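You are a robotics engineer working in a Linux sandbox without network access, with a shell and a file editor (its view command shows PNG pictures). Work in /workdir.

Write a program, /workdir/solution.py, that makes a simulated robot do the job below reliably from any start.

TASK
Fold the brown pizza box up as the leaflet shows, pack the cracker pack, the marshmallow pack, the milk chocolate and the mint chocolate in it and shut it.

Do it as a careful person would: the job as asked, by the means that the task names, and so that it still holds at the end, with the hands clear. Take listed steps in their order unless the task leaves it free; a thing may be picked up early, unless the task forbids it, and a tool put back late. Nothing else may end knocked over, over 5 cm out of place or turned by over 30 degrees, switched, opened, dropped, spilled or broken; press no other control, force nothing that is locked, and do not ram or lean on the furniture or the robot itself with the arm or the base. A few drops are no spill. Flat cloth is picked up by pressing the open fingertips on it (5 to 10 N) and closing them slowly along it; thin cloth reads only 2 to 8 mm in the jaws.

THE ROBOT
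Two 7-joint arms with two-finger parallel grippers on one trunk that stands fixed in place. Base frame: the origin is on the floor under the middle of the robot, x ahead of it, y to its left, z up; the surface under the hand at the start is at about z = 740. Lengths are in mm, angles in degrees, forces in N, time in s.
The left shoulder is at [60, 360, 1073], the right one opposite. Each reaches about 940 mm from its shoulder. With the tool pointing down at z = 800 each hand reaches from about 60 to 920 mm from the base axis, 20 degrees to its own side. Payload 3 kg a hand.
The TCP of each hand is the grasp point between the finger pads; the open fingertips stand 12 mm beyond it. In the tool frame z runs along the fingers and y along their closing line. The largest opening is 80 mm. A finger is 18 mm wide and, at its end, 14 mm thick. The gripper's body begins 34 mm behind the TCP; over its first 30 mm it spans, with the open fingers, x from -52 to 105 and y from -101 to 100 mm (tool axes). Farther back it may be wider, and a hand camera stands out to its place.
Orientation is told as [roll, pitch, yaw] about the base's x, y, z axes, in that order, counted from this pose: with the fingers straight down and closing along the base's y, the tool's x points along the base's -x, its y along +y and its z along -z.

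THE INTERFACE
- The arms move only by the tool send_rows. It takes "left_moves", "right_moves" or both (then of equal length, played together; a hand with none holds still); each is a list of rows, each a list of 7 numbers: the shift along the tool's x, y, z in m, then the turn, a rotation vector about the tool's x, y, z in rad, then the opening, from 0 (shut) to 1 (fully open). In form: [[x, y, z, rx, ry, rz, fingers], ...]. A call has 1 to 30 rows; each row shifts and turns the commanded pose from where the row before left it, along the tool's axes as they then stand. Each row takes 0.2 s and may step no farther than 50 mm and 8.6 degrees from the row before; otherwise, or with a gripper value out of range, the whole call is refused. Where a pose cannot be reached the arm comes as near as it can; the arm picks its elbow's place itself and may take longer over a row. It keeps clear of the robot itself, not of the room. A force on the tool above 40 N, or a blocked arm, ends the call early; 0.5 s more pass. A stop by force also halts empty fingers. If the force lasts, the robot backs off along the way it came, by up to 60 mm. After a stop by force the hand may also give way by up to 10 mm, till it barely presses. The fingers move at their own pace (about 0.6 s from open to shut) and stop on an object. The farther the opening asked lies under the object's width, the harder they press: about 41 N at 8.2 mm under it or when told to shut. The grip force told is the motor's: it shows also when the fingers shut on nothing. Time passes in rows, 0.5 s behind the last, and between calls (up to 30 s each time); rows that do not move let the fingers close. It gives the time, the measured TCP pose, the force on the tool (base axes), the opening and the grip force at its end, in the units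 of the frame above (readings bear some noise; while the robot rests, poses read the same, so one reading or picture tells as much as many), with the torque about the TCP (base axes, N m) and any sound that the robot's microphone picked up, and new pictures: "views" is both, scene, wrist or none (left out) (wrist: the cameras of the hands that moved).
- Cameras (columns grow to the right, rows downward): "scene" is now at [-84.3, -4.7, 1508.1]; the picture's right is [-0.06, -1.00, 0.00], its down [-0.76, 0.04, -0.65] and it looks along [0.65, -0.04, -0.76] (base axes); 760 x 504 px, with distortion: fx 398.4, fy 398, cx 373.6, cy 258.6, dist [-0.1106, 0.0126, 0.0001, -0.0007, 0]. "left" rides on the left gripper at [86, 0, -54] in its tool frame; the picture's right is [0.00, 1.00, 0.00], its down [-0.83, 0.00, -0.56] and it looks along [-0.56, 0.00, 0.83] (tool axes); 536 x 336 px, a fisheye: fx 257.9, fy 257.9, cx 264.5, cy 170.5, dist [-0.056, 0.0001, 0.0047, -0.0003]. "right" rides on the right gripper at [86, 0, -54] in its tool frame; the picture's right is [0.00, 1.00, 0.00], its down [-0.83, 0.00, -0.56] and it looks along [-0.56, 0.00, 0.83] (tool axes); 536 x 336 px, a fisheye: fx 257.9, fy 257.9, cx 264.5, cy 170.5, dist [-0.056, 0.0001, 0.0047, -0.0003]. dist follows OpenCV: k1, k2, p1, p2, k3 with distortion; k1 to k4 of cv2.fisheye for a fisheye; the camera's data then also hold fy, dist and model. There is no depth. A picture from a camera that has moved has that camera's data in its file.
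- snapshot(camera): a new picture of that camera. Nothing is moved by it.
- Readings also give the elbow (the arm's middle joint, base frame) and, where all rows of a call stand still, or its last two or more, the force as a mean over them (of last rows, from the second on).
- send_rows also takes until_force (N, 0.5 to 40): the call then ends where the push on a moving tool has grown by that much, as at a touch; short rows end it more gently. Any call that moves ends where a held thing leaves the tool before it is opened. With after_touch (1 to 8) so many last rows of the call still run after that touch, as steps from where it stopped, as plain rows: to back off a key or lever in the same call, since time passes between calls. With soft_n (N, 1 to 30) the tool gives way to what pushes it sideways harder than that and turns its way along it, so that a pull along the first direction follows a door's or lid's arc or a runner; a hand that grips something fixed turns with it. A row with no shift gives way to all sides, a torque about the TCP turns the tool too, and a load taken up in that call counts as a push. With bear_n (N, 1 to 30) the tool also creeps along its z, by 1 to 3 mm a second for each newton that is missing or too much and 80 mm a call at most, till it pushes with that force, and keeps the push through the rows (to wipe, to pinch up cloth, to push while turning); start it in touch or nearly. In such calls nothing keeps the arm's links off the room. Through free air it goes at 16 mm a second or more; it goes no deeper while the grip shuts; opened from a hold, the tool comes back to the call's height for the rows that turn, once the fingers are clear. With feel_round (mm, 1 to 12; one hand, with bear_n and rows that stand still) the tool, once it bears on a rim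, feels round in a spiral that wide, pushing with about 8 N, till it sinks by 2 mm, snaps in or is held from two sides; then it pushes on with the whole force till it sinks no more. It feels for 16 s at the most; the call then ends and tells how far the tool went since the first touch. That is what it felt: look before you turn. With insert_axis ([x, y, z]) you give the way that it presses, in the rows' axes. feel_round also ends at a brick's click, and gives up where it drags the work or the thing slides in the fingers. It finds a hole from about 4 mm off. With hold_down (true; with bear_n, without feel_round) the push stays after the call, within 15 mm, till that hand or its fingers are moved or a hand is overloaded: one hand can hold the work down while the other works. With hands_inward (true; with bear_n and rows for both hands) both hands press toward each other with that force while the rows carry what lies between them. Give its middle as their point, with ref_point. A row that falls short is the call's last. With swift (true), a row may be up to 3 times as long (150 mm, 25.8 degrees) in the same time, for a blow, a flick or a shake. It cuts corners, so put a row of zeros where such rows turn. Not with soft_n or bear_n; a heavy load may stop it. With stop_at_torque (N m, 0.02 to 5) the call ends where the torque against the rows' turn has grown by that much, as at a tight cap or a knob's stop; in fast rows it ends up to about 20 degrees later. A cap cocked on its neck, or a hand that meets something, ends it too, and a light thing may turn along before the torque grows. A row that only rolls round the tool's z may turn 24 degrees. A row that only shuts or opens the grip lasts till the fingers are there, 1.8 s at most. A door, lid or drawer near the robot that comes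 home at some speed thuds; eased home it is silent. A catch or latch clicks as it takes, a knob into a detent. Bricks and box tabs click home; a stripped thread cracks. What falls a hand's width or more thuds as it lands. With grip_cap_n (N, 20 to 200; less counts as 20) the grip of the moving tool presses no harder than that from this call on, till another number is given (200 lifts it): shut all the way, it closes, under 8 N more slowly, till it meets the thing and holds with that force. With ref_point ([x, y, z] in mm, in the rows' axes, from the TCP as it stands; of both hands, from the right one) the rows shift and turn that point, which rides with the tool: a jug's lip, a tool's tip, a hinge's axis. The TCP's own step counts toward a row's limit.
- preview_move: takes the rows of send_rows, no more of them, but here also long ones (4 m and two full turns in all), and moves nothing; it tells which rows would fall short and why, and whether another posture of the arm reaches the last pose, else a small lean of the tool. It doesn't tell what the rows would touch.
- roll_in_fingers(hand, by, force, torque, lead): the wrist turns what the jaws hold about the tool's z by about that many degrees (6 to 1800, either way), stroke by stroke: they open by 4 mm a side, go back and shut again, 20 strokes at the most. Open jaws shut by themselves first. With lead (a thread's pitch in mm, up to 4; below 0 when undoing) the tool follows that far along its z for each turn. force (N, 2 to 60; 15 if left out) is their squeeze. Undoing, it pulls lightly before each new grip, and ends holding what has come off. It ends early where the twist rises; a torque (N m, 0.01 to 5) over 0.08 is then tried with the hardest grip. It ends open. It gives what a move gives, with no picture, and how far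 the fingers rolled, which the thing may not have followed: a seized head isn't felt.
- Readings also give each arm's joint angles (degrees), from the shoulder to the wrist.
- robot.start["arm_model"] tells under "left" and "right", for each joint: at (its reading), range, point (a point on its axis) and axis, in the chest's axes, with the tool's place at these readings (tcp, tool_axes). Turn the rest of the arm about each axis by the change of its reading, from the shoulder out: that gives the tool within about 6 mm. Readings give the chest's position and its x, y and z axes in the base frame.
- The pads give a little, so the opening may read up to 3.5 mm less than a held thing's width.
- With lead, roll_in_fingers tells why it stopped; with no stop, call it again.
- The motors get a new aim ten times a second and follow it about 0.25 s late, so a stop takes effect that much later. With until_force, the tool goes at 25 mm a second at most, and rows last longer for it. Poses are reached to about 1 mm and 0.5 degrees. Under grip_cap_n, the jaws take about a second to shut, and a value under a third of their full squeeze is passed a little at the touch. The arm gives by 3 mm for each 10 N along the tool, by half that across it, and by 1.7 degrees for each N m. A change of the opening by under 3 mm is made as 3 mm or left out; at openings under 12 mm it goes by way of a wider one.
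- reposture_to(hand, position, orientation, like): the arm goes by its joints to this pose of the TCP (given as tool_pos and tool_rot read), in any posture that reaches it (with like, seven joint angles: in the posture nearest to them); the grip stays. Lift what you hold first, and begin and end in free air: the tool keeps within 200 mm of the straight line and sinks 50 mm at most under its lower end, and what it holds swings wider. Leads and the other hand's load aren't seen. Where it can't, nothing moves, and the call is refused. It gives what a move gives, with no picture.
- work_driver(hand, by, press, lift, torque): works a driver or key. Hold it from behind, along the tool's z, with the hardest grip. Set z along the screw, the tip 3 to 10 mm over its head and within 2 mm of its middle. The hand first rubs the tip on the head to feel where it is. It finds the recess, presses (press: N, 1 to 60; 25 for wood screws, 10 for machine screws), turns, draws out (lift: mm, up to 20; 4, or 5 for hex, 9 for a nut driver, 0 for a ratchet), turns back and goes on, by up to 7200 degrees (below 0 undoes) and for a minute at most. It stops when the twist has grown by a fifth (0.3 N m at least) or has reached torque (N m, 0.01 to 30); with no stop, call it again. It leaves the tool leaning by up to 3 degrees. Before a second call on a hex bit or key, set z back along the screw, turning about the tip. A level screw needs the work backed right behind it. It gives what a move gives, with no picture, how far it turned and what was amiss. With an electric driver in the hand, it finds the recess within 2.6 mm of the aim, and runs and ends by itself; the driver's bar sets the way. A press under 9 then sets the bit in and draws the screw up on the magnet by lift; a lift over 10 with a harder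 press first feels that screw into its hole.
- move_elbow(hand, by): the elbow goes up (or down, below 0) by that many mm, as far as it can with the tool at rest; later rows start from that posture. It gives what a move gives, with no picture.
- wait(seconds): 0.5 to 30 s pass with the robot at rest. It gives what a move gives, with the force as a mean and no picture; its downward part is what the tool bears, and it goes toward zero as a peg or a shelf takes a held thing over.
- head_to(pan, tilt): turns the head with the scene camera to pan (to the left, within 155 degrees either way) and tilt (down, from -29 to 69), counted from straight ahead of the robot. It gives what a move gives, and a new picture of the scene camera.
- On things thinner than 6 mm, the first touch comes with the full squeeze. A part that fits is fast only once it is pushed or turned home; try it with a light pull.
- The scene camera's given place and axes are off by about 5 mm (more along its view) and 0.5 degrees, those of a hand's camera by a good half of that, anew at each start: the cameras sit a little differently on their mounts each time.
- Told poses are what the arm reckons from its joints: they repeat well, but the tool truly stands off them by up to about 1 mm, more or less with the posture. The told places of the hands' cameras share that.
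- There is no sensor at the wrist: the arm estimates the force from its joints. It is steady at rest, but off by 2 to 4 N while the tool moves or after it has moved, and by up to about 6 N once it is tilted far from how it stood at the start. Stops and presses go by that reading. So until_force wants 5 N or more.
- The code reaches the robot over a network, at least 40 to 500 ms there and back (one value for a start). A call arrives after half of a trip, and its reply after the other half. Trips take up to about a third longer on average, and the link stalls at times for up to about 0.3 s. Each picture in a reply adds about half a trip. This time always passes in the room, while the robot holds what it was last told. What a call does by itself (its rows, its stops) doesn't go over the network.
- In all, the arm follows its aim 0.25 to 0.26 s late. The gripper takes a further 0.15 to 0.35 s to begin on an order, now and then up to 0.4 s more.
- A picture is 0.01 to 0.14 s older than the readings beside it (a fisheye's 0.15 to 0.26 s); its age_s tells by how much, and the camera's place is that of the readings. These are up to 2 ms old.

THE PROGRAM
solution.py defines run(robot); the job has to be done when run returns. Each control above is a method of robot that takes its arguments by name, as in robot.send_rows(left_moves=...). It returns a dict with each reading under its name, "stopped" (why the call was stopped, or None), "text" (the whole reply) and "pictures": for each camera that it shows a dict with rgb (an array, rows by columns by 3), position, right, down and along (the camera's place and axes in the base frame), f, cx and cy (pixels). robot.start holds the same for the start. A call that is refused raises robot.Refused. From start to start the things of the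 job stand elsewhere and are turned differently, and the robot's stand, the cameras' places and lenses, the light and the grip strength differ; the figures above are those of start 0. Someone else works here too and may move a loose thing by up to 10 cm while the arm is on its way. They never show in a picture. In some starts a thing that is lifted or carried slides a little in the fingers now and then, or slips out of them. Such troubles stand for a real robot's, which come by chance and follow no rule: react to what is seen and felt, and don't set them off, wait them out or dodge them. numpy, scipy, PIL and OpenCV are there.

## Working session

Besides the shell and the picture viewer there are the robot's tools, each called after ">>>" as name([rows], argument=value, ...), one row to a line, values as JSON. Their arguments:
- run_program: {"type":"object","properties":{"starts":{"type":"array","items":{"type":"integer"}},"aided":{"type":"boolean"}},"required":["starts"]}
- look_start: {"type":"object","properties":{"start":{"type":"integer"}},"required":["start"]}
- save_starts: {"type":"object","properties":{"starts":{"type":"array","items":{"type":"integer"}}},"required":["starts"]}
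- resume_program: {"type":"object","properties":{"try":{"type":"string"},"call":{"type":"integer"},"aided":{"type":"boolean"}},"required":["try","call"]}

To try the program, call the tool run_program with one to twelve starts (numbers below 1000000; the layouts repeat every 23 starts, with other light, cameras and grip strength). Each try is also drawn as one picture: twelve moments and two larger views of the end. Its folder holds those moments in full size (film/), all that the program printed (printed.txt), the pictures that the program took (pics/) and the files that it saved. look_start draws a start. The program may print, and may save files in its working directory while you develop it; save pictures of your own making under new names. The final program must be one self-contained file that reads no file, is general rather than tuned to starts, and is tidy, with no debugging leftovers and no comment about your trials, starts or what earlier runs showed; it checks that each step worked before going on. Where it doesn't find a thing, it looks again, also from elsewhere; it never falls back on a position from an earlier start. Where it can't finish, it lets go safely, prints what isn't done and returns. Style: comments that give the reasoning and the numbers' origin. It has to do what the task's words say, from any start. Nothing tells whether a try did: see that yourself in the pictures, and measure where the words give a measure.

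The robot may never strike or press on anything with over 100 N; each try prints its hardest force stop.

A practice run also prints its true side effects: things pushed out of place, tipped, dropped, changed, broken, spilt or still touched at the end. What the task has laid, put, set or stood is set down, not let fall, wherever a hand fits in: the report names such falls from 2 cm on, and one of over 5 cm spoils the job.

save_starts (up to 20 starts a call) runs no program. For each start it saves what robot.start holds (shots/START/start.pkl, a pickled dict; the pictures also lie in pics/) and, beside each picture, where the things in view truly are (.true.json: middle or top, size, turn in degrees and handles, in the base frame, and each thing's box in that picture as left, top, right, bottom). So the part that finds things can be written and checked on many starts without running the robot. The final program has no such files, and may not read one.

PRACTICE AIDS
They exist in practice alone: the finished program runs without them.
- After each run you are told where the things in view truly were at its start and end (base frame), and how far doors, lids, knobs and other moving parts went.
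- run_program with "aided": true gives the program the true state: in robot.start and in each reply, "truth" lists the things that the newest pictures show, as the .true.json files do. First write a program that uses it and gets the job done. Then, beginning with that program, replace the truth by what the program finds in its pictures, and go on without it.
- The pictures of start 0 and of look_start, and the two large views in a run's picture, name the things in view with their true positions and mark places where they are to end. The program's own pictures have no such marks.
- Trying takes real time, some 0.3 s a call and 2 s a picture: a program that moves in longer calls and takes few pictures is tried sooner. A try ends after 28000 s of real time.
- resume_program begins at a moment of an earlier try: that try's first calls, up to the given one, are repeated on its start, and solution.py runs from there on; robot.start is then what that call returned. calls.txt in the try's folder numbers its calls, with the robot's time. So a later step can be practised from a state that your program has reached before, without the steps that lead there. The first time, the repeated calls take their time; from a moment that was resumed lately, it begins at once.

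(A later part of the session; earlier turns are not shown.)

```bash
cd /workdir; sed -n 470,960p solution.py
```

```text
def fit_pack(views, card, name, around):
    """The frame of a pack that may lie any way up, from views all round it; None if they do not show it.  Each plane
    through a camera that grazes the pack's patch has to touch the pack, unless something hides that part of it."""
    half, bearings, normals, offsets = vec(*PACKS[name]) / 2, np.arange(0, 360, 15), [], []
    ways = np.stack([cos(bearings), sin(bearings), 0 * bearings], -1)
    for view in views:
        for rim in pack_patches(view, card, name, around, 170)[-1:]:
            normals.append(unit(np.cross(rim[(rim @ ways.T).argmax(0)] - view.eye, np.cross(Z, ways))))
            offsets.append(normals[-1] @ (view.eye - around.origin))
    if len(normals) < 3:
        return None
    normals, offsets = np.concatenate(normals), np.concatenate(offsets)

    def overshoot(p):
        over = normals @ p[:3] + abs(normals @ Rotation.from_rotvec(p[3:]).as_matrix()) @ half - offsets
        return np.where(over > 0, 3 * np.arctan(over / 3), over)

    middle = np.linalg.lstsq(normals, offsets - half.mean(), rcond=None)[0]
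    fit = min((least_squares(overshoot, [*middle, *start], loss='soft_l1', f_scale=2, max_nfev=25)
               for start in Rotation.random(40, random_state=0).as_rotvec()), key=lambda fit: fit.cost)
    if np.mean(abs(fit.fun) < 2) < 0.5:
        return None
    along, _, up = Rotation.from_rotvec(fit.x[3:]).as_matrix().T
    up = up * np.sign(up[2])                    # a pack is the same either side up
    tilt, about = math.degrees(math.acos(up[2])), unit(np.cross(Z, up) + 1e-9 * X)
    x, y, _ = turn(about, -tilt) @ along
    # The patches lack the pack's shaded foot, which puts the fit 1 to 5 mm low.
    return Frame(*around.origin + fit.x[:3] + 3 * Z - half[2] * up, math.degrees(math.atan2(y, x)), tilt, about)


def find_table(view, frame):
    """The corner of the table near the flat blank, as a frame whose x and y run along its edges."""
    cell, half, piece = 2, 220, 10
    span = np.arange(-half, half + 1) * cell
    points = grid(frame, span, span)
    blank = np.zeros(points.shape[:2], np.uint8)
    for panel in PANELS.values():
        cv2.fillConvexPoly(blank, np.round(np.array(panel[4]) / cell + half).astype(np.int32), 1)
    # The top differs from floor and wall now in lightness, now only in hue.
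    logs = view.sample(view.logs, points) - card_colour(view, frame)
    image = logs @ np.array([(0.5, 3), (0.5, -3), (0, 0)], np.float32)
    # Left out: the blank, the packs with their shadows, and the robot's own stand, which reaches to x = 160.
    packs = np.any([pack_mask(name, logs) for name in PACKS], 0).astype(np.uint8)
    packs = cv2.dilate(cv2.erode(packs, np.ones((4, 4), np.uint8)), np.ones((25, 25), np.uint8))
    image[(cv2.dilate(blank, np.ones((7, 7), np.uint8)) + packs > 0) | (points[..., 0] < 190)] = math.nan

    def steps(angle):
        """The contrast at each step along rays, 20 mm wide, that run in this direction."""
        warp = cv2.getRotationMatrix2D((half, half), angle, 1)
        turned = cv2.warpAffine(image, warp, blank.shape, borderValue=(math.nan,) * 4)[:-1]
        change = np.pad(turned[:, 4:] - turned[:, :-4], ((0, 0), (2, 2), (0, 0)))
        return np.linalg.norm(change.reshape(-1, piece, 2 * half + 1, 2).mean(1), axis=-1).clip(0, 0.4)

    def corner(angle):
        """The top is smooth, so its edge is the first line, 80 to 340 mm out, that two thirds of the rays on
        it cross.  The wood's grain stays below the bound.  A line needs 13 rays: a hand or the leaflet spans fewer."""
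        rays, offsets = (steps(angle), steps(angle + 90)[::-1]), [40, 40]
        for k in (0, 1, 0, 1):
            on_top = rays[k][:(half + offsets[1 - k]) // piece, half + 40:half + 170]
            count = np.isfinite(on_top).sum(0)
            profile = np.where(count >= 13, np.sort(on_top, 0)[count // 3, np.arange(len(count))], 0)
            first = np.argmax(profile > 0.1)
            if profile[first] <= 0.1:
                return None
            offsets[k] = 40 + first + profile[first:first + 4].argmax()
        return frame.moved(0, 0, angle).moved(offsets[0] * cell, offsets[1] * cell, 180)

    # All long lines in sight, of the top, its frame and the floor's boards, run along the table's edges.
    angle = max(np.arange(0, 90, 1.0), key=lambda a: sum(np.sum(np.nansum(steps(a + b), 0) ** 3) for b in (0, 90)))
    corners = [c for c in map(corner, angle + np.arange(0, 360, 90)) if c]
    return min(corners, key=lambda c: c.origin[0], default=None)


# ---------------------------------------------------------------------------------------------------
# The arms
# ---------------------------------------------------------------------------------------------------
TIP = 12                            # the fingertips stand this far beyond the TCP
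FINGER_X, FINGER_Y = 9, 14          # half a finger's width, and its thickness at the tip
DOWN = np.diag([-1.0, 1.0, -1.0])   # the tool's axes at the orientation [0, 0, 0]
SHOULDER = {hand: vec(60, -360 * k, 1073) for hand, k in SIDE.items()}
# From the arm model: upper arm and forearm span 719 mm, the wrist's middle lies 210 mm behind the TCP and
# 88 mm beside the tool's axis, and joint 7 turns from -209 to 119.
STRETCH = 705


class Slip(Trouble):
    """What the jaws held has left them."""


class OutOfReach(Trouble):
    """An arm came only as near to a pose as it could."""


def hand_at(tip, along, camera, opening=0):
    """The pose with the middle of the fingertips at tip, the fingers along a direction and the camera to a side."""
    z = unit(along)
    x = unit(camera - z * (z @ camera))
    return Pose(np.asarray(tip, float) - TIP * z, np.array([x, np.cross(z, x), z]).T, opening)


def corner_at(point, outward, lean=0, camera=1):
    """Shut fingers whose lower edge is at the point, ready to push against outward.  The hand leans outward by
    lean; its camera is on the outer side (1) or the inner one (-1)."""
    across = outward * cos(lean) - Z * sin(lean)
    return hand_at(point + FINGER_X * across, -Z * cos(lean) - outward * sin(lean), camera * across)


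def raised(pose, up):
    return pose._replace(p=pose.p + up * Z)


def drawn_back(pose, distance):
    return pose._replace(p=pose.p - distance * pose.R[:, 2])


def reach_of(hand, pose):
    """How far the arm has to span for the pose (p may be many points), and about where its joint 7 then stands."""
    x, y, z = np.moveaxis((SHOULDER[hand] - pose.p) @ pose.R, -1, 0)
    twist = wrap(45 - SIDE[hand] * np.degrees(np.arctan2(y, x)), 360) - 45
    beyond, radius = twist - np.clip(twist, -203, 113), np.hypot(x, y)
    return np.sqrt((z + 210) ** 2 + radius ** 2 + 88 ** 2 - 2 * 88 * radius * cos(beyond)), twist


def within_reach(hand, pose):
    """The pose, brought as much nearer to the shoulder as the arm needs."""
    while reach_of(hand, pose)[0] > STRETCH - 20:
        pose = pose._replace(p=pose.p + 10 * unit((SHOULDER[hand] - pose.p) * (1, 1, 0)))
    return pose


class Arms:
    """Moves the hands through poses in the base frame.  Keeps the commanded poses, from which rows count."""

    def __init__(self, robot):
        self.robot, self.reply, self.clicks = robot, robot.start, 0
        self.carrying = None            # the hand that holds a pack
        self.aim = {hand: self.measured(hand) for hand in HANDS}

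    def measured(self, hand):
        R = Rotation.from_euler('xyz', self.reply[hand + '_tool_rot'], degrees=True).as_matrix() @ DOWN
        return Pose(vec(*self.reply[hand + '_tool_pos']), R, self.opening(hand))

    def opening(self, hand):
        return self.reply[hand + '_opening']

    def force(self, hand):
        return vec(*self.reply[hand + '_contact_force'])

    def note(self, reply):
        self.reply = reply
        self.clicks += reply['text'].count('click')

    def wait(self, seconds):
        self.note(self.robot.wait(seconds=seconds))

    def take_measured(self, hand):
        """After a stop, rows count from where the arm stands, less what it gives under its load (by the data sheet)."""
        p, R, _ = self.measured(hand)
        load = self.force(hand) @ R * (np.linalg.norm(self.force(hand)) > 5)
        self.aim[hand] = Pose(p - R @ (load * (0.15, 0.15, 0.3)), R, self.aim[hand].opening)

    def reposture(self, hand, pose, elbow_out=True):
        """Goes to a pose in free air, in a set posture: rows alone let the posture drift.  With the elbows out
        and low, both hands can work close together.  Says whether the robot could do it."""
        span, twist = reach_of(hand, pose)
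        x, y, _ = pose.p - SHOULDER[hand]
        bearing, elbow = SIDE[hand] * math.degrees(math.atan2(y, x)), min(250 - span / 4, 150)
        like = ([bearing - 80, 35, 88, elbow, -42, 55, twist + 30] if elbow_out else
                [bearing, span / 4 - 112, 0, elbow, 0, 50, twist])
        rpy = Rotation.from_matrix(pose.R @ DOWN).as_euler('xyz', degrees=True)
        try:
            self.note(self.robot.reposture_to(hand=hand, position=pose.p.tolist(), orientation=rpy.tolist(),
                                              like=[float(angle) for angle in like]))
        except self.robot.Refused:
            return False
        self.take_measured(hand)
        return not self.reply['stopped']

    def track(self, paths, step=40, rows=1):
        """Cuts straight moves through the poses into rows of at most step mm and 8 degrees, alike for both hands."""
        tracks, last = {hand: [] for hand in paths}, self.aim
        for poses in zip(*paths.values()):
            goals = dict(zip(paths, poses))
            shifts = {h: goal.p - last[h].p for h, goal in goals.items()}
            turns = {h: Rotation.from_matrix(last[h].R.T @ goal.R) for h, goal in goals.items()}
            n = math.ceil(max(rows, *(np.linalg.norm(s) / step for s in shifts.values()),
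                              *(math.degrees(t.magnitude()) / 8 for t in turns.values())) - 1e-6)
            for h, goal in goals.items():
                tracks[h] += [Pose(last[h].p + shifts[h] * k / n,
                                   last[h].R @ Rotation.from_rotvec(turns[h].as_rotvec() * k / n).as_matrix(),
                                   goal.opening) for k in range(1, n + 1)]
            last = goals
        return tracks

    def send(self, tracks, **options):
        """One call.  Gives the number of the row in which it was stopped, or 0."""
        for hand, track in tracks.items():
            options[hand + '_moves'] = [
                [*(a.R.T @ (b.p - a.p) / 1000).tolist(), *Rotation.from_matrix(a.R.T @ b.R).as_rotvec().tolist(),
                 float(np.clip(b.opening / 80, 0, 1))] for a, b in zip([self.aim[hand]] + track, track)]
        self.note(self.robot.send_rows(**options))
        self.aim.update({hand: track[-1] for hand, track in tracks.items()})
        stopped = self.reply['stopped']
        for hand in HANDS:
            if stopped or hand + ' hand out of reach' in self.reply['text']:
                self.take_measured(hand)
        # No pack is under 30 mm wide.  Card that snaps over between the jaws is told as a loss too, but is none.
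        if self.carrying and ('held thing' in (stopped or '') or self.opening(self.carrying) < 10):
            self.carrying = None
            raise Slip('the pack slipped out')
        row = re.search(r'row (\d+)', stopped or '')
        return int(row[1]) if row else int(bool(stopped))

    def move(self, paths, step=40, rows=1, **options):
        """Moves the hands through their lists of poses.  A brief peak of force stops the robot and makes both
        hands give way; they then rejoin their paths a little before that row.  A third stop is a real obstacle."""
        tracks, stops = self.track(paths, step, rows), 0
        goals = {hand: track[-1] for hand, track in tracks.items()}
        while any(tracks.values()):
            before = dict(self.aim)
            row = self.send({hand: track[:30] for hand, track in tracks.items()}, **options)
            if row:
                stops += 0.5 if 'held thing' in self.reply['stopped'] else 1
                if stops >= 3:
                    raise Trouble(self.reply['stopped'])
                length = len(max(tracks.values(), key=len))
                tracks = {h: ([before[h]] + tracks.get(h, [before[h]] * length))[max(row - 3, 0):] for h in HANDS}
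                rejoin = self.track({hand: track[:1] for hand, track in tracks.items()}, step=6)
                tracks = {hand: rejoin[hand] + track[1:] for hand, track in tracks.items()}
            else:
                rest = {hand: track[30:] for hand, track in tracks.items()}
                tracks = self.track(rest, 45)
        if any(np.linalg.norm(self.aim[hand].p - goal.p) > 1 for hand, goal in goals.items()):
            self.send({hand: track[:30] for hand, track in self.track({h: [g] for h, g in goals.items()}, step).items()})
            if any(np.linalg.norm(self.aim[hand].p - goal.p) > 8 for hand, goal in goals.items()):
                raise OutOfReach('a pose is out of reach')

    def lower(self, hand, pose, force):
        """Goes to the pose unless it meets this force on the way.  Says whether it got there."""
        return not self.send(self.track({hand: [pose]}, step=5), until_force=force)


# ---------------------------------------------------------------------------------------------------
# Room on the table.  The table's frame has its origin at the near corner, x toward the back and y to the left.
# ---------------------------------------------------------------------------------------------------
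DEPTH = 530                         # the leaflet stands at the back of the table, 575 mm from the front edge
MARGIN = 4                          # between a finger and what lies beside it; a pack is placed to about 2 mm
Grasp = namedtuple('Grasp', 'hand pose width plain twist')  # the pose is told in the pack's frame; twist is joint 7


def on_table(table, points):
    """How far the points lie inside the table's edges."""
    return table.into(points)[..., :2].min(-1)


def block(frame, half_width, front, back, height):
    return frame.moved(0, (front + back) / 2, 0), (2 * half_width, back - front, height)


def standing_box(frame):
    """What stands up of the box once its walls, wings and flap are folded."""
    return [block(frame, 82, -87, 87, 51), block(frame, 78, 87, FLAP_Y + 30, 42)]


def walls_around(frame):
    """The same for a pack that lies in the box or on its lid.  The walls are made thick toward the outside, so that
    none passes between the points by which a hand is tested."""
    sides = [block(frame.moved(k * 96, 0, 0), 20, -87, FLAP_Y, 51) for k in (-1, 1)]
    return sides + [block(frame, 82, y, y + depth, 51) for y, depth in ((-116, 40), (78, 20), (FLAP_Y, 40))]


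def top_at(point, blocks):
    """The height of the topmost block under the point, or the table's."""
    return max([TABLE_Z] + [frame.origin[2] + size[2] for frame, size in blocks
                            if (abs(frame.into(point))[:2] < vec(*size[:2]) / 2).all()])


def clearance(points, blocks):
    """The distance of each point from the nearest block: (the frame under its middle, its size)."""
    gaps = [np.linalg.norm((abs(frame.into(points)) - vec(*size) / (2, 2, 1)).clip(0), axis=-1) for frame, size in blocks]
    return np.min(gaps + [np.full(points.shape[:-1], 100.0)], 0)


def footprint(name):
    length, width, _ = PACKS[name]
    return np.array([(x * length / 2, y * width / 2, 0) for x in np.linspace(-1, 1, 5) for y in (-1, 0, 1)])


def corners(name):
    return np.array(list(itertools.product((-0.5, 0.5), (-0.5, 0.5), (0, 1)))) * PACKS[name]


def hand_points(pose):
    """Points on the fingers, which flare to 28 mm, and on the underside of the gripper's body and its camera."""
    fingers = [(x, k * (pose.opening / 2 + y), z) for x in (-FINGER_X, 0, FINGER_X) for k in (-1, 1)
               for y, z in ((0, TIP), (7, TIP), (FINGER_Y, TIP), (21, 2), (28, -8))]
    body = [(x, y, z) for x in (-31, 31) for y in range(-100, 101, 25) for z in (-34, -70)]
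    return pose.p + np.array(fingers + body + [(-52, 0, -34), (-52, 0, -70), (105, 0, -40)]) @ pose.R.T


@functools.cache
def ways_to_grasp(name):
    """(cost, pose in the pack's frame, width between the jaws), the cheapest first.  A plain grasp, from straight above
    across the middle, costs nothing.  The others lean, take the pack by an end or askew, and so reach 140 mm farther."""
    ways = []
    for quarter, lean, end, skew, tilt in itertools.product(
            range(4), (0, 15, 30, 45, -15, -25), (0, 0.7, 1, -0.7, -1), (0, 12, -12, 25, -25), (0, 10, -10)):
        length, width = PACKS[name][:2][::-1 if quarter % 2 else 1]
        between = width / cos(skew) + 2 * FINGER_X * abs(sin(skew))
        if between > 75 or end * lean < 0:
            continue
        place = Frame(0, 0, 0, 90 * quarter).moved(-end * (length / 2 - 1 - width / 2 * abs(sin(skew))), 0, skew)
        R = turn(X, tilt) @ turn(Y, -lean) @ np.diag([1.0, -1.0, -1.0])
        # Upright fingertips end a third of the way up the pack; leaning ones keep 4 mm off the table.
        tip = max(PACKS[name][2] / 3, 4 + FINGER_X * abs(sin(lean)) + (between / 2 + 20) * abs(sin(tilt)))
        cost = abs(lean) / 12 + 3 * abs(end) + abs(skew) / 6 + abs(tilt) / 2.5 + max(0, between - 60) / 2.5
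        ways.append((cost, place.pose(Pose((tip + TIP * cos(lean)) * Z, R, min(80, between + 18))), width))
    return sorted(ways, key=lambda way: way[0])


def ways_to_grasp_tilted(name, pack):
    """The same for a pack that leans or stands on edge.  The jaws close along any of its edges that is about level, at
    its middle or off it, so that the palm, 34 mm behind the TCP, stays clear of it."""
    size, up, ways = vec(*PACKS[name]), Z @ pack.axes, []
    for jaws, lean, play, *off in itertools.product(
            (X, Y, Z, -X, -Y, -Z), (0, 15, -15, 35, -35), (22, 12), *[(0, 0.25, -0.25, 0.42, -0.42)] * 3):
        width, slope = abs(jaws) @ size, abs(jaws @ up)
        if width > 75 or slope > sin(30) or jaws @ off:
            continue
        along, point = turn(jaws, lean) @ unit(jaws * (jaws @ up) - up), size * (Z / 2 + off)
        if ((point - corners(name)) @ along).max() < 30:
            cost = abs(lean) / 12 + 3 * np.abs(off).sum() + 10 * slope + max(0, width - 60) / 2.5 + 30 / play
            ways.append((cost, Pose(point, np.array([np.cross(jaws, along), jaws, along]).T, min(80, width + play)), width))
    return sorted(ways, key=lambda way: way[0])


def best_grasp(name, pack, blocks, margin=MARGIN):
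    """The cheapest grasp that an arm reaches and that keeps the hand off the table and the blocks, with its cost."""
    best = math.inf, None
    for cost, local, width in ways_to_grasp_tilted(name, pack) if pack.tilt else ways_to_grasp(name):
        if cost > best[0]:
            break
        pose = pack.pose(local)
        if pack.tilt and hand_points(pose)[:, 2].min() < TABLE_Z + 6:
            continue
        for hand in HANDS:
            span, twist = reach_of(hand, pose)
            # The left hand is the one that packs, and its joint 7 stands at -45 to 45 over the box.
            total = (cost + 0.8 * max(0, span - STRETCH + 5) + (hand == 'right')
                     + abs(twist) / 500 + max(0, abs(twist + 45) - 158) / 3)
            if span < 716 and total < best[0] and clearance(hand_points(pose), blocks).min() > margin:
                best = total, Grasp(hand, local, width, cost == 0 and hand == 'left' and span < STRETCH + 3, twist)
    return best


def free_spot(name, pack, grasp, table, keep_off, others, later):
    """Where to lay the pack: off the blocks keep_off, with room for the hand among the others, and where the left hand
    can take it plainly among the blocks that stand later."""
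    shifts = grid(Frame(0, 0, 0, 0), np.arange(300, 850, 8), np.arange(-250, 700, 8)).reshape(-1, 1, 3)
    shifts = shifts[(on_table(table, shifts) > 30)[:, 0] & (table.into(shifts)[:, 0, 0] < DEPTH - 50)]
    plain = ways_to_grasp(name)[0][1]
    best = math.inf, None
    for angle in (0, 30, -30, 60, -60, 90, -90):
        frame = Frame(0, 0, TABLE_Z, pack.yaw + angle)
        outline, held = frame.out(footprint(name)) + shifts, frame.pose(grasp.pose)
        room = np.minimum(clearance(outline, keep_off + others), on_table(table, outline)).min(1)
        hand = np.minimum(clearance(hand_points(held) + shifts, others).min(1),
                          clearance(hand_points(frame.pose(plain)) + shifts, later).min(1))
        span, twist = reach_of(grasp.hand, held._replace(p=held.p + shifts[:, 0]))
        distance = np.linalg.norm((shifts[:, 0] - SHOULDER['left'])[:, :2], axis=1)
        cost = ((14 - room).clip(0) + (8 - hand).clip(0) - room.clip(0, 35) / 15
                + (span - STRETCH).clip(0) + (420 - span).clip(0)
                + (abs(twist + 45) - 150).clip(0) + (abs(twist - grasp.twist) - 150).clip(0)
                + (distance - 765).clip(0) / 4 + np.linalg.norm((shifts[:, 0] - pack.origin)[:, :2], axis=1) / 120 + abs(angle) / 90)
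        if cost.min() < best[0]:
            best = cost.min(), Frame(*shifts[cost.argmin(), 0, :2], TABLE_Z, frame.yaw)
    return best


def place_box(table, poses, supported, overhanging=(), near=None):
    """The box frame at which the arms reach these (hand, pose), the supported points (x, y, margin) lie on the
    table and the overhanging ones beyond it.  Best is square to the robot, a little to the right of its middle."""
    shifts = grid(Frame(0, 0, 0, 0), np.arange(420, 620, 3), np.arange(-280, 140, 3)).reshape(-1, 3)
    best = math.inf, None
    for yaw in np.arange(-125, -84, 5) if near is None else near.yaw + np.arange(-25, 26, 5):
        frame = Frame(0, 0, TABLE_Z, yaw)
        cost = np.linalg.norm(shifts - (480, -115, 0), axis=1) / 50 + abs(yaw + 90) / 4
        if near is not None:
            cost += np.linalg.norm((shifts - near.origin)[:, :2], axis=1) / 25 + abs(yaw - near.yaw) / 4
        for hand, pose in poses:
            pose = frame.pose(pose)
            pose = pose._replace(p=pose.p + shifts)
            # An arm follows less closely when nearly stretched.  Nearer than 360 mm to its own shoulder,
            # it swings its wrist inward, toward the other one.
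            span = reach_of(hand, pose)[0]
            cost += (span - STRETCH + 10).clip(0) + (span - STRETCH + 30).clip(0) / 10
            cost += (table.into(pose.p)[:, 0] - DEPTH + 30).clip(0)
            cost += (360 - np.linalg.norm((pose.p - SHOULDER[hand])[:, :2], axis=1)).clip(0)
        for sign, points in ((1, supported), (-1, overhanging)):
            for x, y, margin in points:
                cost += (margin - sign * on_table(table, frame.out((x, y, 0)) + shifts)).clip(0)
        if cost.min() < best[0]:
            best = cost.min(), Frame(*shifts[cost.argmin(), :2], TABLE_Z, yaw)
    return best[1]


def apart(a, b, lever=200):
    """How far two frames are apart, with their turn counted at this distance."""
    return np.linalg.norm(a.origin - b.origin) + lever * abs(math.radians(wrap(a.yaw - b.yaw)))


def between_frames(a, b, step):
    return [a.toward(b, share) for share in np.linspace(0, 1, int(apart(a, b) / step) + 2)]


# ---------------------------------------------------------------------------------------------------
# Poses at the box, in the box frame
# ---------------------------------------------------------------------------------------------------
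SET = 0.57                          # a crease springs back to this share of the angle to which it was bent
SIDE_Y, WING_Y = 25, 227            # where the fingers push: the flat blank balances at the first


def finger_room(frame):
    """The blocks that hold the fingers while they push on the sides and the wings."""
    return [block(frame, 153, SIDE_Y - 16, SIDE_Y + 16, 50), block(frame, 141, WING_Y - 16, WING_Y + 16, 50)]


def lookout(hand):
    """High over the hand's own side; its camera then sees the whole box."""
    return hand_at((SIDE[hand] * 130, 40, 220), -Z, SIDE[hand] * X, 80)


def edge_grip(hand, frame, y, tilt):
    """Shut fingers on the table against the side edge of the blank, leaning by tilt toward their shoulder."""
    outward, point = SIDE[hand] * X, vec(SIDE[hand] * (FLOOR_X + WALL), y, 0)
    pose = corner_at(point, outward, -3)
    Q = turn(unit(np.cross(Z, frame.into(SHOULDER[hand]) - point)), tilt)
    pose = Pose(point + Q @ (pose.p - point), Q @ pose.R, 0)
    return raised(pose, -(pose.p + pose.R @ vec(0, 0, TIP))[2] + abs(pose.R[2, :2]) @ (FINGER_X, FINGER_Y))


def edge_grips(frame):
    """The grip on both edges that is nearest to the point of balance and in reach, and its y."""
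    for y, tilt in ((SIDE_Y, 0), (SIDE_Y, 6), (-40, 6), (-100, 6), (-100, 12), (-100, 17)):
        grips = {hand: edge_grip(hand, frame, y, 0) for hand in HANDS}
        for hand in HANDS:
            if reach_of(hand, frame.pose(grips[hand]))[0] > STRETCH - 8:
                grips[hand] = edge_grip(hand, frame, y, tilt)
        if all(reach_of(hand, frame.pose(grip))[0] < STRETCH - 8 for hand, grip in grips.items()):
            break
    return grips, y


class Rims:
    """The two sides, the two wings or the flap, and the poses of the fingers that fold them.  The creases lie hinge
    away from the point middle.  Each is bent to peak degrees for hold seconds, and should then stay at enough."""

    def __init__(self, names, middle, hinge, width, peak, hold, enough):
        self.names, self.middle, self.hinge, self.width = names, middle, hinge, width
        self.peak, self.hold, self.enough = peak, hold, enough
        self.pair, self.edge, self.foot = len(names) == 2, hinge + width, (hinge + HALF, 3, 0)
        self.outward = {hand: PANELS[name][3] for hand, name in names.items()}
        self.level = dict.fromkeys(names, 0)

    def finger(self, hand, x, z, lean=-6):
        way = self.outward[hand]
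        return corner_at(self.middle + x * way + (z + self.level[hand]) * Z, way, lean, 1 if self.pair else -1)

    def behind(self, angle):
        """x, z and lean for a finger behind a rim at this angle.  Up to the upright its side pushes the rim's edge,
        11.5 mm above its tip; beyond that its corner pushes the rim's face."""
        along = self.width - (angle >= 90) * np.interp(angle, (90, 140), (11.5, 7.5))
        x, z = self.hinge + along * cos(angle) + HALF * sin(angle), HALF + along * sin(angle) - HALF * cos(angle)
        if angle < 90:
            return x, max(z - 11.5, 1), 0
        return x, z, min(0.4 * (angle - 90), 20) if self.pair else -3


def on_lid(back, lid, along, inside=0.0):
    """The point so far along the lid from its crease and so far off its inner side, at these two crease angles."""
    slope = back + lid
    return vec(0, FLOOR_Y + BACK * cos(back) + along * cos(slope) - inside * sin(slope),
               HALF + BACK * sin(back) + along * sin(slope) + inside * cos(slope))


def on_flap(back, lid, flap, along, inside=0.0):
    slope = back + lid + flap
    return on_lid(back, lid, LID) + along * vec(0, cos(slope), sin(slope)) + inside * vec(0, -sin(slope), cos(slope))


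def rear_finger_at(point, lean=0):
```

```bash
cd /workdir; sed -n 960,1120p solution.py; echo ......; sed -n 1221,1480p solution.py
```

```text
def rear_finger_at(point, lean=0):
    """The wide open right hand with the tip of its rear pad at the point; the front finger is lower by lean."""
    return hand_at(point - 40 * vec(0, cos(lean), sin(lean)), vec(0, sin(lean), -cos(lean)), X, 80)


def backstop(x, y, z):
    """The left hand's shut fingers behind the back wall, leaning out of the right hand's way."""
    return corner_at(vec(x, y + FINGER_X, z), vec(-sin(40), cos(40), 0), 35)


def astride(y, z, opening, lean=0):
    """The left hand over the front wall, with the tip of its outer pad at y and z; the inner finger is lower by lean."""
    across = Y * cos(lean) - Z * sin(lean)
    return hand_at(vec(0, y, z) + opening / 2 * across, np.cross(across, X), -X, opening)


def front_clamp(x=0, z=10, lean=0, opening=30):
    """The left hand astride the finished front wall."""
    return hand_at((x, -80.5, z), -Z * cos(lean) + X * sin(lean), -X, opening)


def plan_places(table):
    """Where the box is to lie for its walls, for its flap, and for packing and shutting."""
    squeezes = [(h, corner_at(vec(SIDE[h] * x, y, 0), SIDE[h] * X, -6)) for h in HANDS for x, y in ((131, SIDE_Y), (119, WING_Y))]
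    ears = [(h, hand_at((SIDE[h] * x, y, 31), -Z, SIDE[h] * X)) for h in HANDS for x, y in ((79, -123), (125, -75))]
    # The front wall is lifted from beyond the table's edge, while its crease lies on the table.
    walls = place_box(table, squeezes + ears, [(0, -FLOOR_Y, 20), (-131, SIDE_Y, 10), (131, SIDE_Y, 10)],
                      [(x, TIP_Y + 7, 14) for x in (-FINGER_Y, 0, FINGER_Y)])
    flap = [('right', corner_at(vec(0, FLAP_Y + RIM + 5, 0), Y, -6, -1)), ('left', front_clamp())]
    shut = [('right', hand_at((0, FLAP_Y + 13, 16), -Z, X)), ('right', rear_finger_at(vec(0, -20, 50))),
            ('left', backstop(-25, 100, 32))]
    corners = [(-FLOOR_X, -87, 10), (FLOOR_X, -87, -25)]        # the left one gets pressed down
    flap_place = place_box(table, flap, [(0, -50, 5), (0, FLAP_Y + RIM, 30)], near=walls)
    return walls, flap_place, place_box(table, shut, corners, near=flap_place)


# ---------------------------------------------------------------------------------------------------
# The job
# ---------------------------------------------------------------------------------------------------
# Where each pack goes, in this order: x, y, the direction of its length and the height of its underside.  The floor
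# has no room for all four and the fingers, so the chocolates lie on the big packs, 43 mm high under a lid at 46.
# Then its bounds, which keep it clear of the wings (x = 73), the flap (y = -72), the ears and the other packs.
Place = namedtuple('Place', 'x y yaw level half_width front back')
PLACES = {'cracker pack': Place(0, 45, 0, 3, 70, 13.5, 78), 'marshmallow pack': Place(0, -26, 90, 3, 38, -69, 18),
          'milk chocolate': Place(0, 45, 0, 25, 70, 13.5, 78), 'mint chocolate': Place(0, -26, 90, 27, 70, -69, 78)}
OVER_WALLS = 64                     # the walls are 50 mm high, and a pack may sag in the jaws
SHUT = {'back': 87, 'lid': 93, 'flap': 86}
SPRUNG = {'back': 50, 'lid': 50, 'flap': 55}        # a lid whose flap has not caught
ASIDE = {hand: Pose(vec(470, -400 * k, TABLE_Z + 300), DOWN, 80) for hand, k in SIDE.items()}


class Job:
    def __init__(self, robot):
        self.robot, self.arms = robot, Arms(robot)
        self.mounts = {camera: np.zeros(6) for camera in ('scene', *HANDS)}
        self.card = {}              # the card's colour in each camera
        self.box = self.table = self.places = None
        self.folds = {}             # the angle of each crease that is not flat
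        self.packs = {}             # the frame under each pack
        self.packed = set()
        self.views = []

    def insist(self, act, has_worked, goes=3):
        """Repeats a step till it is seen to have worked.  Each go starts from what the last look showed."""
        for _ in range(goes):
            try:
                act()
            except Trouble as trouble:
                print(f'Letting go, since {trouble}.')
                self.let_go()
            if has_worked():
                return
        raise Trouble(f'it did not work in {goes} goes')

    # ---- Moving ----

    def go(self, hand, *poses, **options):
        """One hand through poses in the box frame."""
        self.arms.move({hand: [self.box.pose(pose) for pose in poses]}, **options)

    def go_together(self, hands, at, *points, **options):
        """The hands through the poses at(hand, *point) in the box frame."""
        self.arms.move({hand: [self.box.pose(at(hand, *point)) for point in points] for hand in hands}, **options)

    def rise(self, hands, height):
        lifts = {hand: TABLE_Z + height - self.arms.aim[hand].p[2] for hand in hands}
        with contextlib.suppress(OutOfReach):       # as near as it gets is high enough
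            self.arms.move({hand: [raised(self.arms.aim[hand], up)] for hand, up in lifts.items() if up > 1})

    def fly(self, hand, pose, elbow_out=True):
        """To a high pose in the base frame, well above all that lies on the table."""
        self.rise([hand], 160)
        if not self.arms.reposture(hand, pose, elbow_out):
            # A long turn of the wrist may be refused; by way of the hand's place at the side it is two short ones.
            self.rise([hand], 260)
            self.arms.reposture(hand, ASIDE[hand], False)
            if not self.arms.reposture(hand, pose, elbow_out):
                self.arms.move({hand: [pose]})

    def stand_aside(self, *hands):
        """Out of the other hand's way and of the scene camera's view."""
        for hand in hands:
            if np.linalg.norm(self.arms.aim[hand].p - ASIDE[hand].p) > 5:
                self.fly(hand, ASIDE[hand], elbow_out=False)

    def let_go(self):
        """Sets down a pack, opens the hands wide, since folded card springs after them, and draws them out.
        Fingers that are shut on nothing stay so, lest they shove the box."""
        hand, self.arms.carrying = self.arms.carrying, None
        if hand:
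            self.arms.lower(hand, raised(self.arms.aim[hand], TABLE_Z + 18 - self.arms.aim[hand].p[2]), 10)
        opened = {hand: self.arms.aim[hand]._replace(opening=80 * (self.arms.opening(hand) > 1)) for hand in HANDS}
        self.arms.move({hand: [pose] for hand, pose in opened.items()}, rows=3, grip_cap_n=200)
        with contextlib.suppress(Trouble):
            self.arms.move({hand: [drawn_back(pose, 50 * (pose.p[2] < TABLE_Z + 200))] for hand, pose in opened.items()}, 10)

    def feel_table(self, poses):
        """How much higher to aim poses whose fingertips touch the table by reckoning, so that they truly do.  The
        reckoning is off by up to 1.7 mm and a stretched arm stays 2 mm above its aim: too much for card of 3 mm."""
        def heights():
            return {hand: self.arms.measured(hand).p[2] - self.box.pose(pose).p[2] for hand, pose in poses.items()}

        self.go_together(poses, lambda hand, up: raised(poses[hand], up), (4.5,), step=20)
        lag = {hand: height - 4.5 for hand, height in heights().items()}
        self.go_together(poses, lambda hand, up: raised(poses[hand], up - lag[hand]), (-0.5,), step=0.7)
        if max(heights().values()) > 2.5:
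            raise Trouble('a finger came down on the card')
        return {hand: height - lag[hand] for hand, height in heights().items()}

    def check_pinch(self, hands, thickness=3):
        if any(abs(self.arms.opening(hand) - thickness) > 1 + thickness / 4 for hand in hands):
            raise Trouble('the jaws do not hold the card')

    def clamp(self, pose, thickness=9.5):
        """The left hand takes a wall; the finished front wall has three layers."""
        self.go('left', drawn_back(pose, 90), drawn_back(pose, 60))
        self.go('left', pose, step=15)
        self.go('left', pose._replace(opening=0), rows=2)
        self.check_pinch(['left'], thickness)

    def set_box(self, frame):
        """Notes a new place of the box, and so of what is packed in it."""
        self.packs.update({name: self.box.carry(self.packs[name], frame) for name in self.packed})
        self.box = frame

    def drag(self, pose, goal):
        self.arms.move({'left': [frame.pose(pose._replace(opening=0)) for frame in between_frames(self.box, goal, 10)[1:]]})
        self.set_box(goal)

    def keep_place(self, place, anyway=False):
        """Brings the box back if it has got far from the place where the arms reach it, or too near to a loose pack."""
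        crowded = any(self.gap(name, finger_room(self.box)) < 3 for name in self.packs.keys() - self.packed)
        if anyway or crowded or apart(self.box, place, 100) > 35:
            if self.angle('left side') > 70:
                pose = hand_at((-FLOOR_X, 0, 20), -Z, -Y, 34)
                self.clamp(pose, 3)
                self.drag(pose, place)
                self.go('left', pose, rows=2)
            elif max(map(self.angle, PANELS)) < 10:
                self.carry(place)
            self.look()
......
    def look_round(self, name):
        """Finds a pack that may have fallen askew, from four sides.  If it is not there, seeks it all over the table."""
        around = Frame(*self.packs[name].origin[:2], TABLE_Z, 0)
        hand = min(HANDS, key=lambda hand: np.linalg.norm(SHOULDER[hand] - around.origin))
        self.stand_aside(*set(HANDS) - {hand})
        views = []
        for twist in (75, -5, -85, -165):           # most of joint 7's range
            side = turn(Z, -SIDE[hand] * twist) @ unit((SHOULDER[hand] - around.origin) * (1, 1, 0))
            pose = within_reach(hand, hand_at(around.origin + 25 * side + 140 * Z, -Z, side, 80))
            if views:
                self.arms.move({hand: [pose]})
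            else:
                self.fly(hand, pose, elbow_out=False)
            views.append(self.view(hand))
        flat = list(filter(None, (self.flat_in(view, name) for view in views)))
        found = flat[0].toward(flat[2], 0.5) if len(flat) > 2 else fit_pack(views, self.card[hand], name, around)
        if not found:
            return self.find_packs([name])
        level = top_at(found.origin, self.supports())
        askew = found.tilt > 10 or found.origin[2] > level + 10
        self.packs[name] = found if askew else Frame(*found.origin[:2], level, found.yaw)

    def views_from_above(self, hands, up=0):
        """Takes the hands to their lookouts.  One that is out of reach of it looks from as near to it as it gets."""
        self.rise(hands, 120)
        goals = {hand: within_reach(hand, self.box.pose(raised(lookout(hand), up))) for hand in hands}
        self.arms.move({hand: [hand_at(goal.p - TIP * Z, -Z, self.arms.aim[hand].R[:, 0], 80)] for hand, goal in goals.items()})
        for hand, goal in goals.items():
            self.fly(hand, goal)
        return [self.view(hand) for hand in hands]

    def look(self, hands=HANDS):
        """Finds the box anew with the hands' cameras; failing that, all over the table and with the scene camera too."""
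        self.stand_aside(*set(HANDS) - set(hands))
        with contextlib.suppress(Trouble):
            self.views = self.views_from_above(hands)
            if self.locate():
                return
        self.stand_aside(*HANDS)
        self.views = [self.view('scene')] + self.views_from_above(hands, 70)
        if not self.locate(reach=270, turns=100):
            raise Trouble('the box is not to be seen')

    def locate(self, enough=0.25, reach=120, turns=45):
        """Fits the box to the views, both from where it should be and from where a search finds it.  Says whether
        it meets enough of the marks: over half at the right place and with the right creases, a fifth at a wrong one."""
        found = search_box(self.views, self.box, self.folds, reach, range(-turns, turns + 1, 2))
        frame, share = best_fit(self.views, (self.box, found), self.folds)
        if share > enough:
            self.set_box(frame)
        return share > enough

    def locate_by_pack(self):
        """Under a lid that has sprung up, the box lies in shade and shows few edges.  But the pack that went in last
        shows again, and tells where to seek them.  Says whether it does."""
        name = list(PLACES)[-1]
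        last = self.packs[name]
        found = next(filter(None, (find_pack(view, self.card[view.name], name, last, 170) for view in self.views)), None)
        if found:
            self.folds.update(SPRUNG)
            start = last.carry(self.box, Frame(*found.origin, last.yaw + wrap(found.yaw - last.yaw, 180)))
            self.set_box(best_fit(self.views, [start.moved(0, slid, 0) for slid in range(-8, 9, 4)], self.folds)[0])
            self.folds.update(measure_steep_lid(self.views, self.box, self.folds))
        return bool(found)

    def angle(self, name):
        return self.folds.get(name, 0)

    def measure(self, name, unclear=None):
        """A crease's angle in the last views.  Where they do not show it, it is taken as unclear, or as reckoned."""
        angle, quality = measure_fold(self.views, self.box, self.folds, name, range(0, 112, 3))
        if quality > (0.25 if abs(angle - self.angle(name)) < 40 else 0.35):        # a surprise needs more proof
            self.box, self.folds, _ = fit_box(self.views, self.box, {**self.folds, name: angle}, [name], reach=3)
        elif unclear is not None:
            self.folds[name] = unclear
        return self.angle(name)

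    # ---- Taking packs ----

    def supports(self):
        """What a pack may lie on besides the table: the floor and the lid of the folded box, and what is packed."""
        card = [block(self.box, FLOOR_X, -FLOOR_Y, FLAP_Y, 2 * HALF)] if self.folds else []
        return card + [(self.packs[name], PACKS[name]) for name in self.packed]

    def blocks_beside(self, name):
        return [(frame, PACKS[other]) for other, frame in self.packs.items() if other != name]

    def blocks_now(self, name):
        if not self.folds:
            return self.blocks_beside(name)
        inside = top_at(self.packs[name].origin, self.supports()) > TABLE_Z
        return self.blocks_beside(name) + (walls_around if inside else standing_box)(self.box)

    def blocks_later(self, name):
        """What will be in the hand's way when the packs go in."""
        return self.blocks_beside(name) + standing_box(self.box if self.folds else self.places[2])

    def gap(self, name, blocks):
        return clearance(self.packs[name].out(footprint(name)), blocks).min()

    def grasp_for(self, name, margin=MARGIN):
        return best_grasp(name, self.packs[name], self.blocks_now(name), margin)

    def lies_handy(self, name):
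        grasp = best_grasp(name, self.packs[name], self.blocks_later(name))[1]
        return grasp and grasp.plain

    def spot_for(self, name, grasp, keep_off):
        return free_spot(name, self.packs[name], grasp, self.table, keep_off, self.blocks_now(name), self.blocks_later(name))

    def held_frame(self, grasp):
        """The frame under a pack that is in this grasp."""
        aim = self.arms.aim[grasp.hand]
        axes = aim.R @ grasp.pose.R.T
        return Frame(*aim.p - axes @ grasp.pose.p, math.degrees(math.atan2(axes[1, 0], axes[0, 0])))

    def pick(self, name):
        """Looks at the pack from above its grasp, takes it and checks the jaws.  Gives the grasp."""
        sought, margin = False, MARGIN
        for _ in range(8):
            grasp, before = self.grasp_for(name, margin)[1] or self.grasp_for(name, 1)[1], self.packs[name]
            if not grasp:
                break
            hand, above = grasp.hand, raised(before.pose(grasp.pose), 85)
            self.stand_aside(*set(HANDS) - {hand})
            if apart(self.held_frame(grasp), before, 100) > 100 or abs(self.arms.aim[hand].p[2] - above.p[2]) > 10:
                self.fly(hand, raised(above, 70), elbow_out=False)
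            self.arms.move({hand: [above]}, 20)
            if name in self.see_packs(hand) or sought or before.tilt:   # glare may hide it from here
                if apart(before, self.packs[name], 40) > 8:
                    continue                        # the grasp is chosen anew
                if self.take(name, grasp):
                    return grasp._replace(twist=self.arms.reply[hand + '_joint angles'][6])
                margin += 3                         # something was in the way
            self.look_round(name)
            sought = True
        self.look_round(name)
        raise Trouble(f'the {name} could not be taken')

    def take(self, name, grasp):
        """Comes down over the pack and shuts the jaws gently.  Says whether they hold it."""
        hand, pack = grasp.hand, self.packs[name]
        pose = pack.pose(grasp.pose)
        self.arms.move({hand: [drawn_back(pose, 60) if pack.tilt else raised(pose, 32)]}, 15)
        if self.arms.lower(hand, pose, 12):
            self.arms.move({hand: [pose._replace(opening=0)]}, grip_cap_n=20)
            # The pads give by up to 3.5 mm.  Jaws that stay 6 mm wider have met a corner.
            if grasp.width - 5 < self.arms.opening(hand) < max(pose.opening - 12, grasp.width + 6):
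                self.arms.carrying = hand
                return True
            self.arms.move({hand: [pose]}, rows=2)
        return False

    def tip_level(self, name, grasp):
        """Lifts a tilted pack and tips it toward level.  The hand has room for 35 degrees; a pack on edge falls flat
        from 28.  Gives the grasp as told in the frame in which the pack will lie once it is let go."""
        pack, held = self.packs[name], self.arms.aim[grasp.hand]
        Q = turn(pack.about, -min(pack.tilt, 35))
        tipped = Pose(held.p, Q @ held.R, grasp.pose.opening)
        points = held.p + (pack.out(corners(name)) - held.p) @ Q.T
        flat = Frame(*points.mean(0)[:2], min(points[:, 2].min(), hand_points(tipped)[:, 2].min() - 4), pack.yaw)
        self.arms.move({grasp.hand: [raised(pose, OVER_WALLS)._replace(opening=0) for pose in (held, tipped)]}, 12)
        return grasp._replace(pose=Pose(flat.into(tipped.p), flat.axes.T @ tipped.R, tipped.opening))

    def lay_aside(self, name, grasp, keep_off):
        """Lays the pack where it is out of the way and easy to take, lifting it no more than its way needs."""
        start = self.packs[name] = self.held_frame(grasp)
        goal, others = self.spot_for(name, grasp, keep_off)[1], self.blocks_now(name)
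        way, held = between_frames(start, goal, 25), grasp.pose._replace(opening=0)
        low = np.concatenate([frame.out(np.vstack([footprint(name), hand_points(grasp.pose)])) for frame in way[1:-1] or way])
        up = next((up for up in (6, 31) if clearance(low + up * Z, others).min() > 3), OVER_WALLS)
        self.arms.move({grasp.hand: [raised(start.pose(held), up)]}, 8)
        self.arms.move({grasp.hand: [raised(frame.pose(held), up) for frame in way[1:]]})
        self.arms.move({grasp.hand: [raised(goal.pose(held), 6)]}, 10)
        self.arms.lower(grasp.hand, raised(goal.pose(held), 0.3), 10)

    def lay_in(self, name, grasp):
        """Brings the pack down to its place in the box.  Says whether it got there, or sat up on an edge."""
        place, held = PLACES[name], grasp.pose._replace(opening=0)
        # A pack is the same either way round; the hand goes in with its camera to the left or the front.
        goal = self.box.moved(place.x, place.y, place.yaw).pose(held._replace(R=DOWN))
        self.arms.move({'left': [self.arms.aim['left']._replace(p=vec(*self.arms.aim['left'].p[:2], goal.p[2] + OVER_WALLS))]}, 12)
        # It comes in squarely over the side wall, not over the ears and the wings, which a falling pack would bend.
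        beside = max(min(self.box.into(self.packs[name].origin)[0], 0), -2 * FLOOR_X) * self.box.axes[:, 0]
        self.arms.move({'left': [raised(goal._replace(p=goal.p + shift), OVER_WALLS) for shift in (beside, 0)]}, 25)
        self.arms.lower('left', raised(goal, place.level), 10)
        return self.arms.aim['left'].p[2] - goal.p[2] < place.level + 9

    def move_pack(self, name, keep_off, into_box=False):
        """Takes a pack, lays it in the box or, where that cannot be done, aside, and sees where it has come to lie."""
        grasp, slipped = self.pick(name), False
        try:
            if self.packs[name].tilt:
                grasp = self.tip_level(name, grasp)
            if not (into_box and grasp.plain and self.lay_in(name, grasp)):
                self.lay_aside(name, grasp, keep_off)
        except Slip:
            print(f'The {name} slipped out.')
            slipped = True
        hand, self.packs[name], self.arms.carrying = grasp.hand, self.held_frame(grasp), None
        opened = self.arms.aim[hand]._replace(opening=min(80, max(grasp.width, self.arms.opening(hand)) + 7))
        self.arms.move({hand: [opened]}, rows=3)
        self.arms.move({hand: [drawn_back(opened, 45)]}, 12)
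        self.arms.move({hand: [raised(self.arms.aim[hand], 40)._replace(opening=80)]}, grip_cap_n=200)
        if slipped or name not in self.see_packs(hand):
            self.look_round(name)

    # ---- Setting out ----

    def work_room(self):
        """All that the blank and the fingers will sweep over from now on."""
        walls, flap, shut = self.places
        y = edge_grips(self.box)[1]
        blocks = finger_room(walls)
        for frame in between_frames(self.box, walls, 18):
            blocks += [block(frame, *part, 50) for part in (
                (127, -140, 140), (80, -187, FLAP_Y + RIM), (115, LID_Y, FLAP_Y), (153, y - 16, y + 16))]
        return blocks + [block(frame, 85, -90, FLAP_Y + RIM + 25, 50)
                         for frame in between_frames(walls, flap, 25) + between_frames(flap, shut, 25)]

    def clear_packs(self):
        """Moves each pack that is in the way of the folding or cannot be taken plainly, the easiest first."""
        room = self.work_room()
        for _ in range(12):
            to_move = {}
            for name in self.packs:
                if not self.lies_handy(name) or self.gap(name, room) < 7:
                    cost, grasp = self.grasp_for(name)
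                    to_move[name] = cost + (self.spot_for(name, grasp, room)[0] if grasp else 0)
            if not to_move:
                return
            name = min(to_move, key=to_move.get)
            if to_move[name] == math.inf:       # hemmed in: its nearest neighbour has to go first
                name = min(set(self.packs) - {name}, key=lambda other: apart(self.packs[other], self.packs[name], 0))
            self.move_pack(name, room)
        raise Trouble('no room was found for the packs')

    def carry(self, goal):
        """Holds the flat blank between two fingertips on its side edges and brings it to the goal."""
        grips, _ = edge_grips(self.box)

        def at(hand, out, up):
            return raised(grips[hand]._replace(p=grips[hand].p + SIDE[hand] * out * X), up + level[hand])

        def squeeze():
            return sum(SIDE[hand] * self.arms.force(hand) @ self.box.axes[:, 0] for hand in HANDS) / 2

        level = dict.fromkeys(HANDS, 0)
        self.go_together(HANDS, at, (6.5, 60))
        level = self.feel_table({hand: at(hand, 6.5, 0) for hand in HANDS})
        self.go_together(HANDS, at, (6.5, 0.7), step=2)
        idle = squeeze()
        # 2.5 mm into each edge gives about 7 N: enough to lift it, a third of what buckles the sides.
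        self.go_together(HANDS, at, (-2.5, 0.7), step=1.5)
        self.go_together(HANDS, at, (-2.5, 5.7), step=2)
        if squeeze() - idle < 1.5:
            raise Trouble('the blank slipped from the fingertips')
        self.arms.move({hand: [frame.pose(at(hand, -2.5, 5.7)) for frame in between_frames(self.box, goal, 16)[1:]]
                        for hand in HANDS})
        self.box = goal
```

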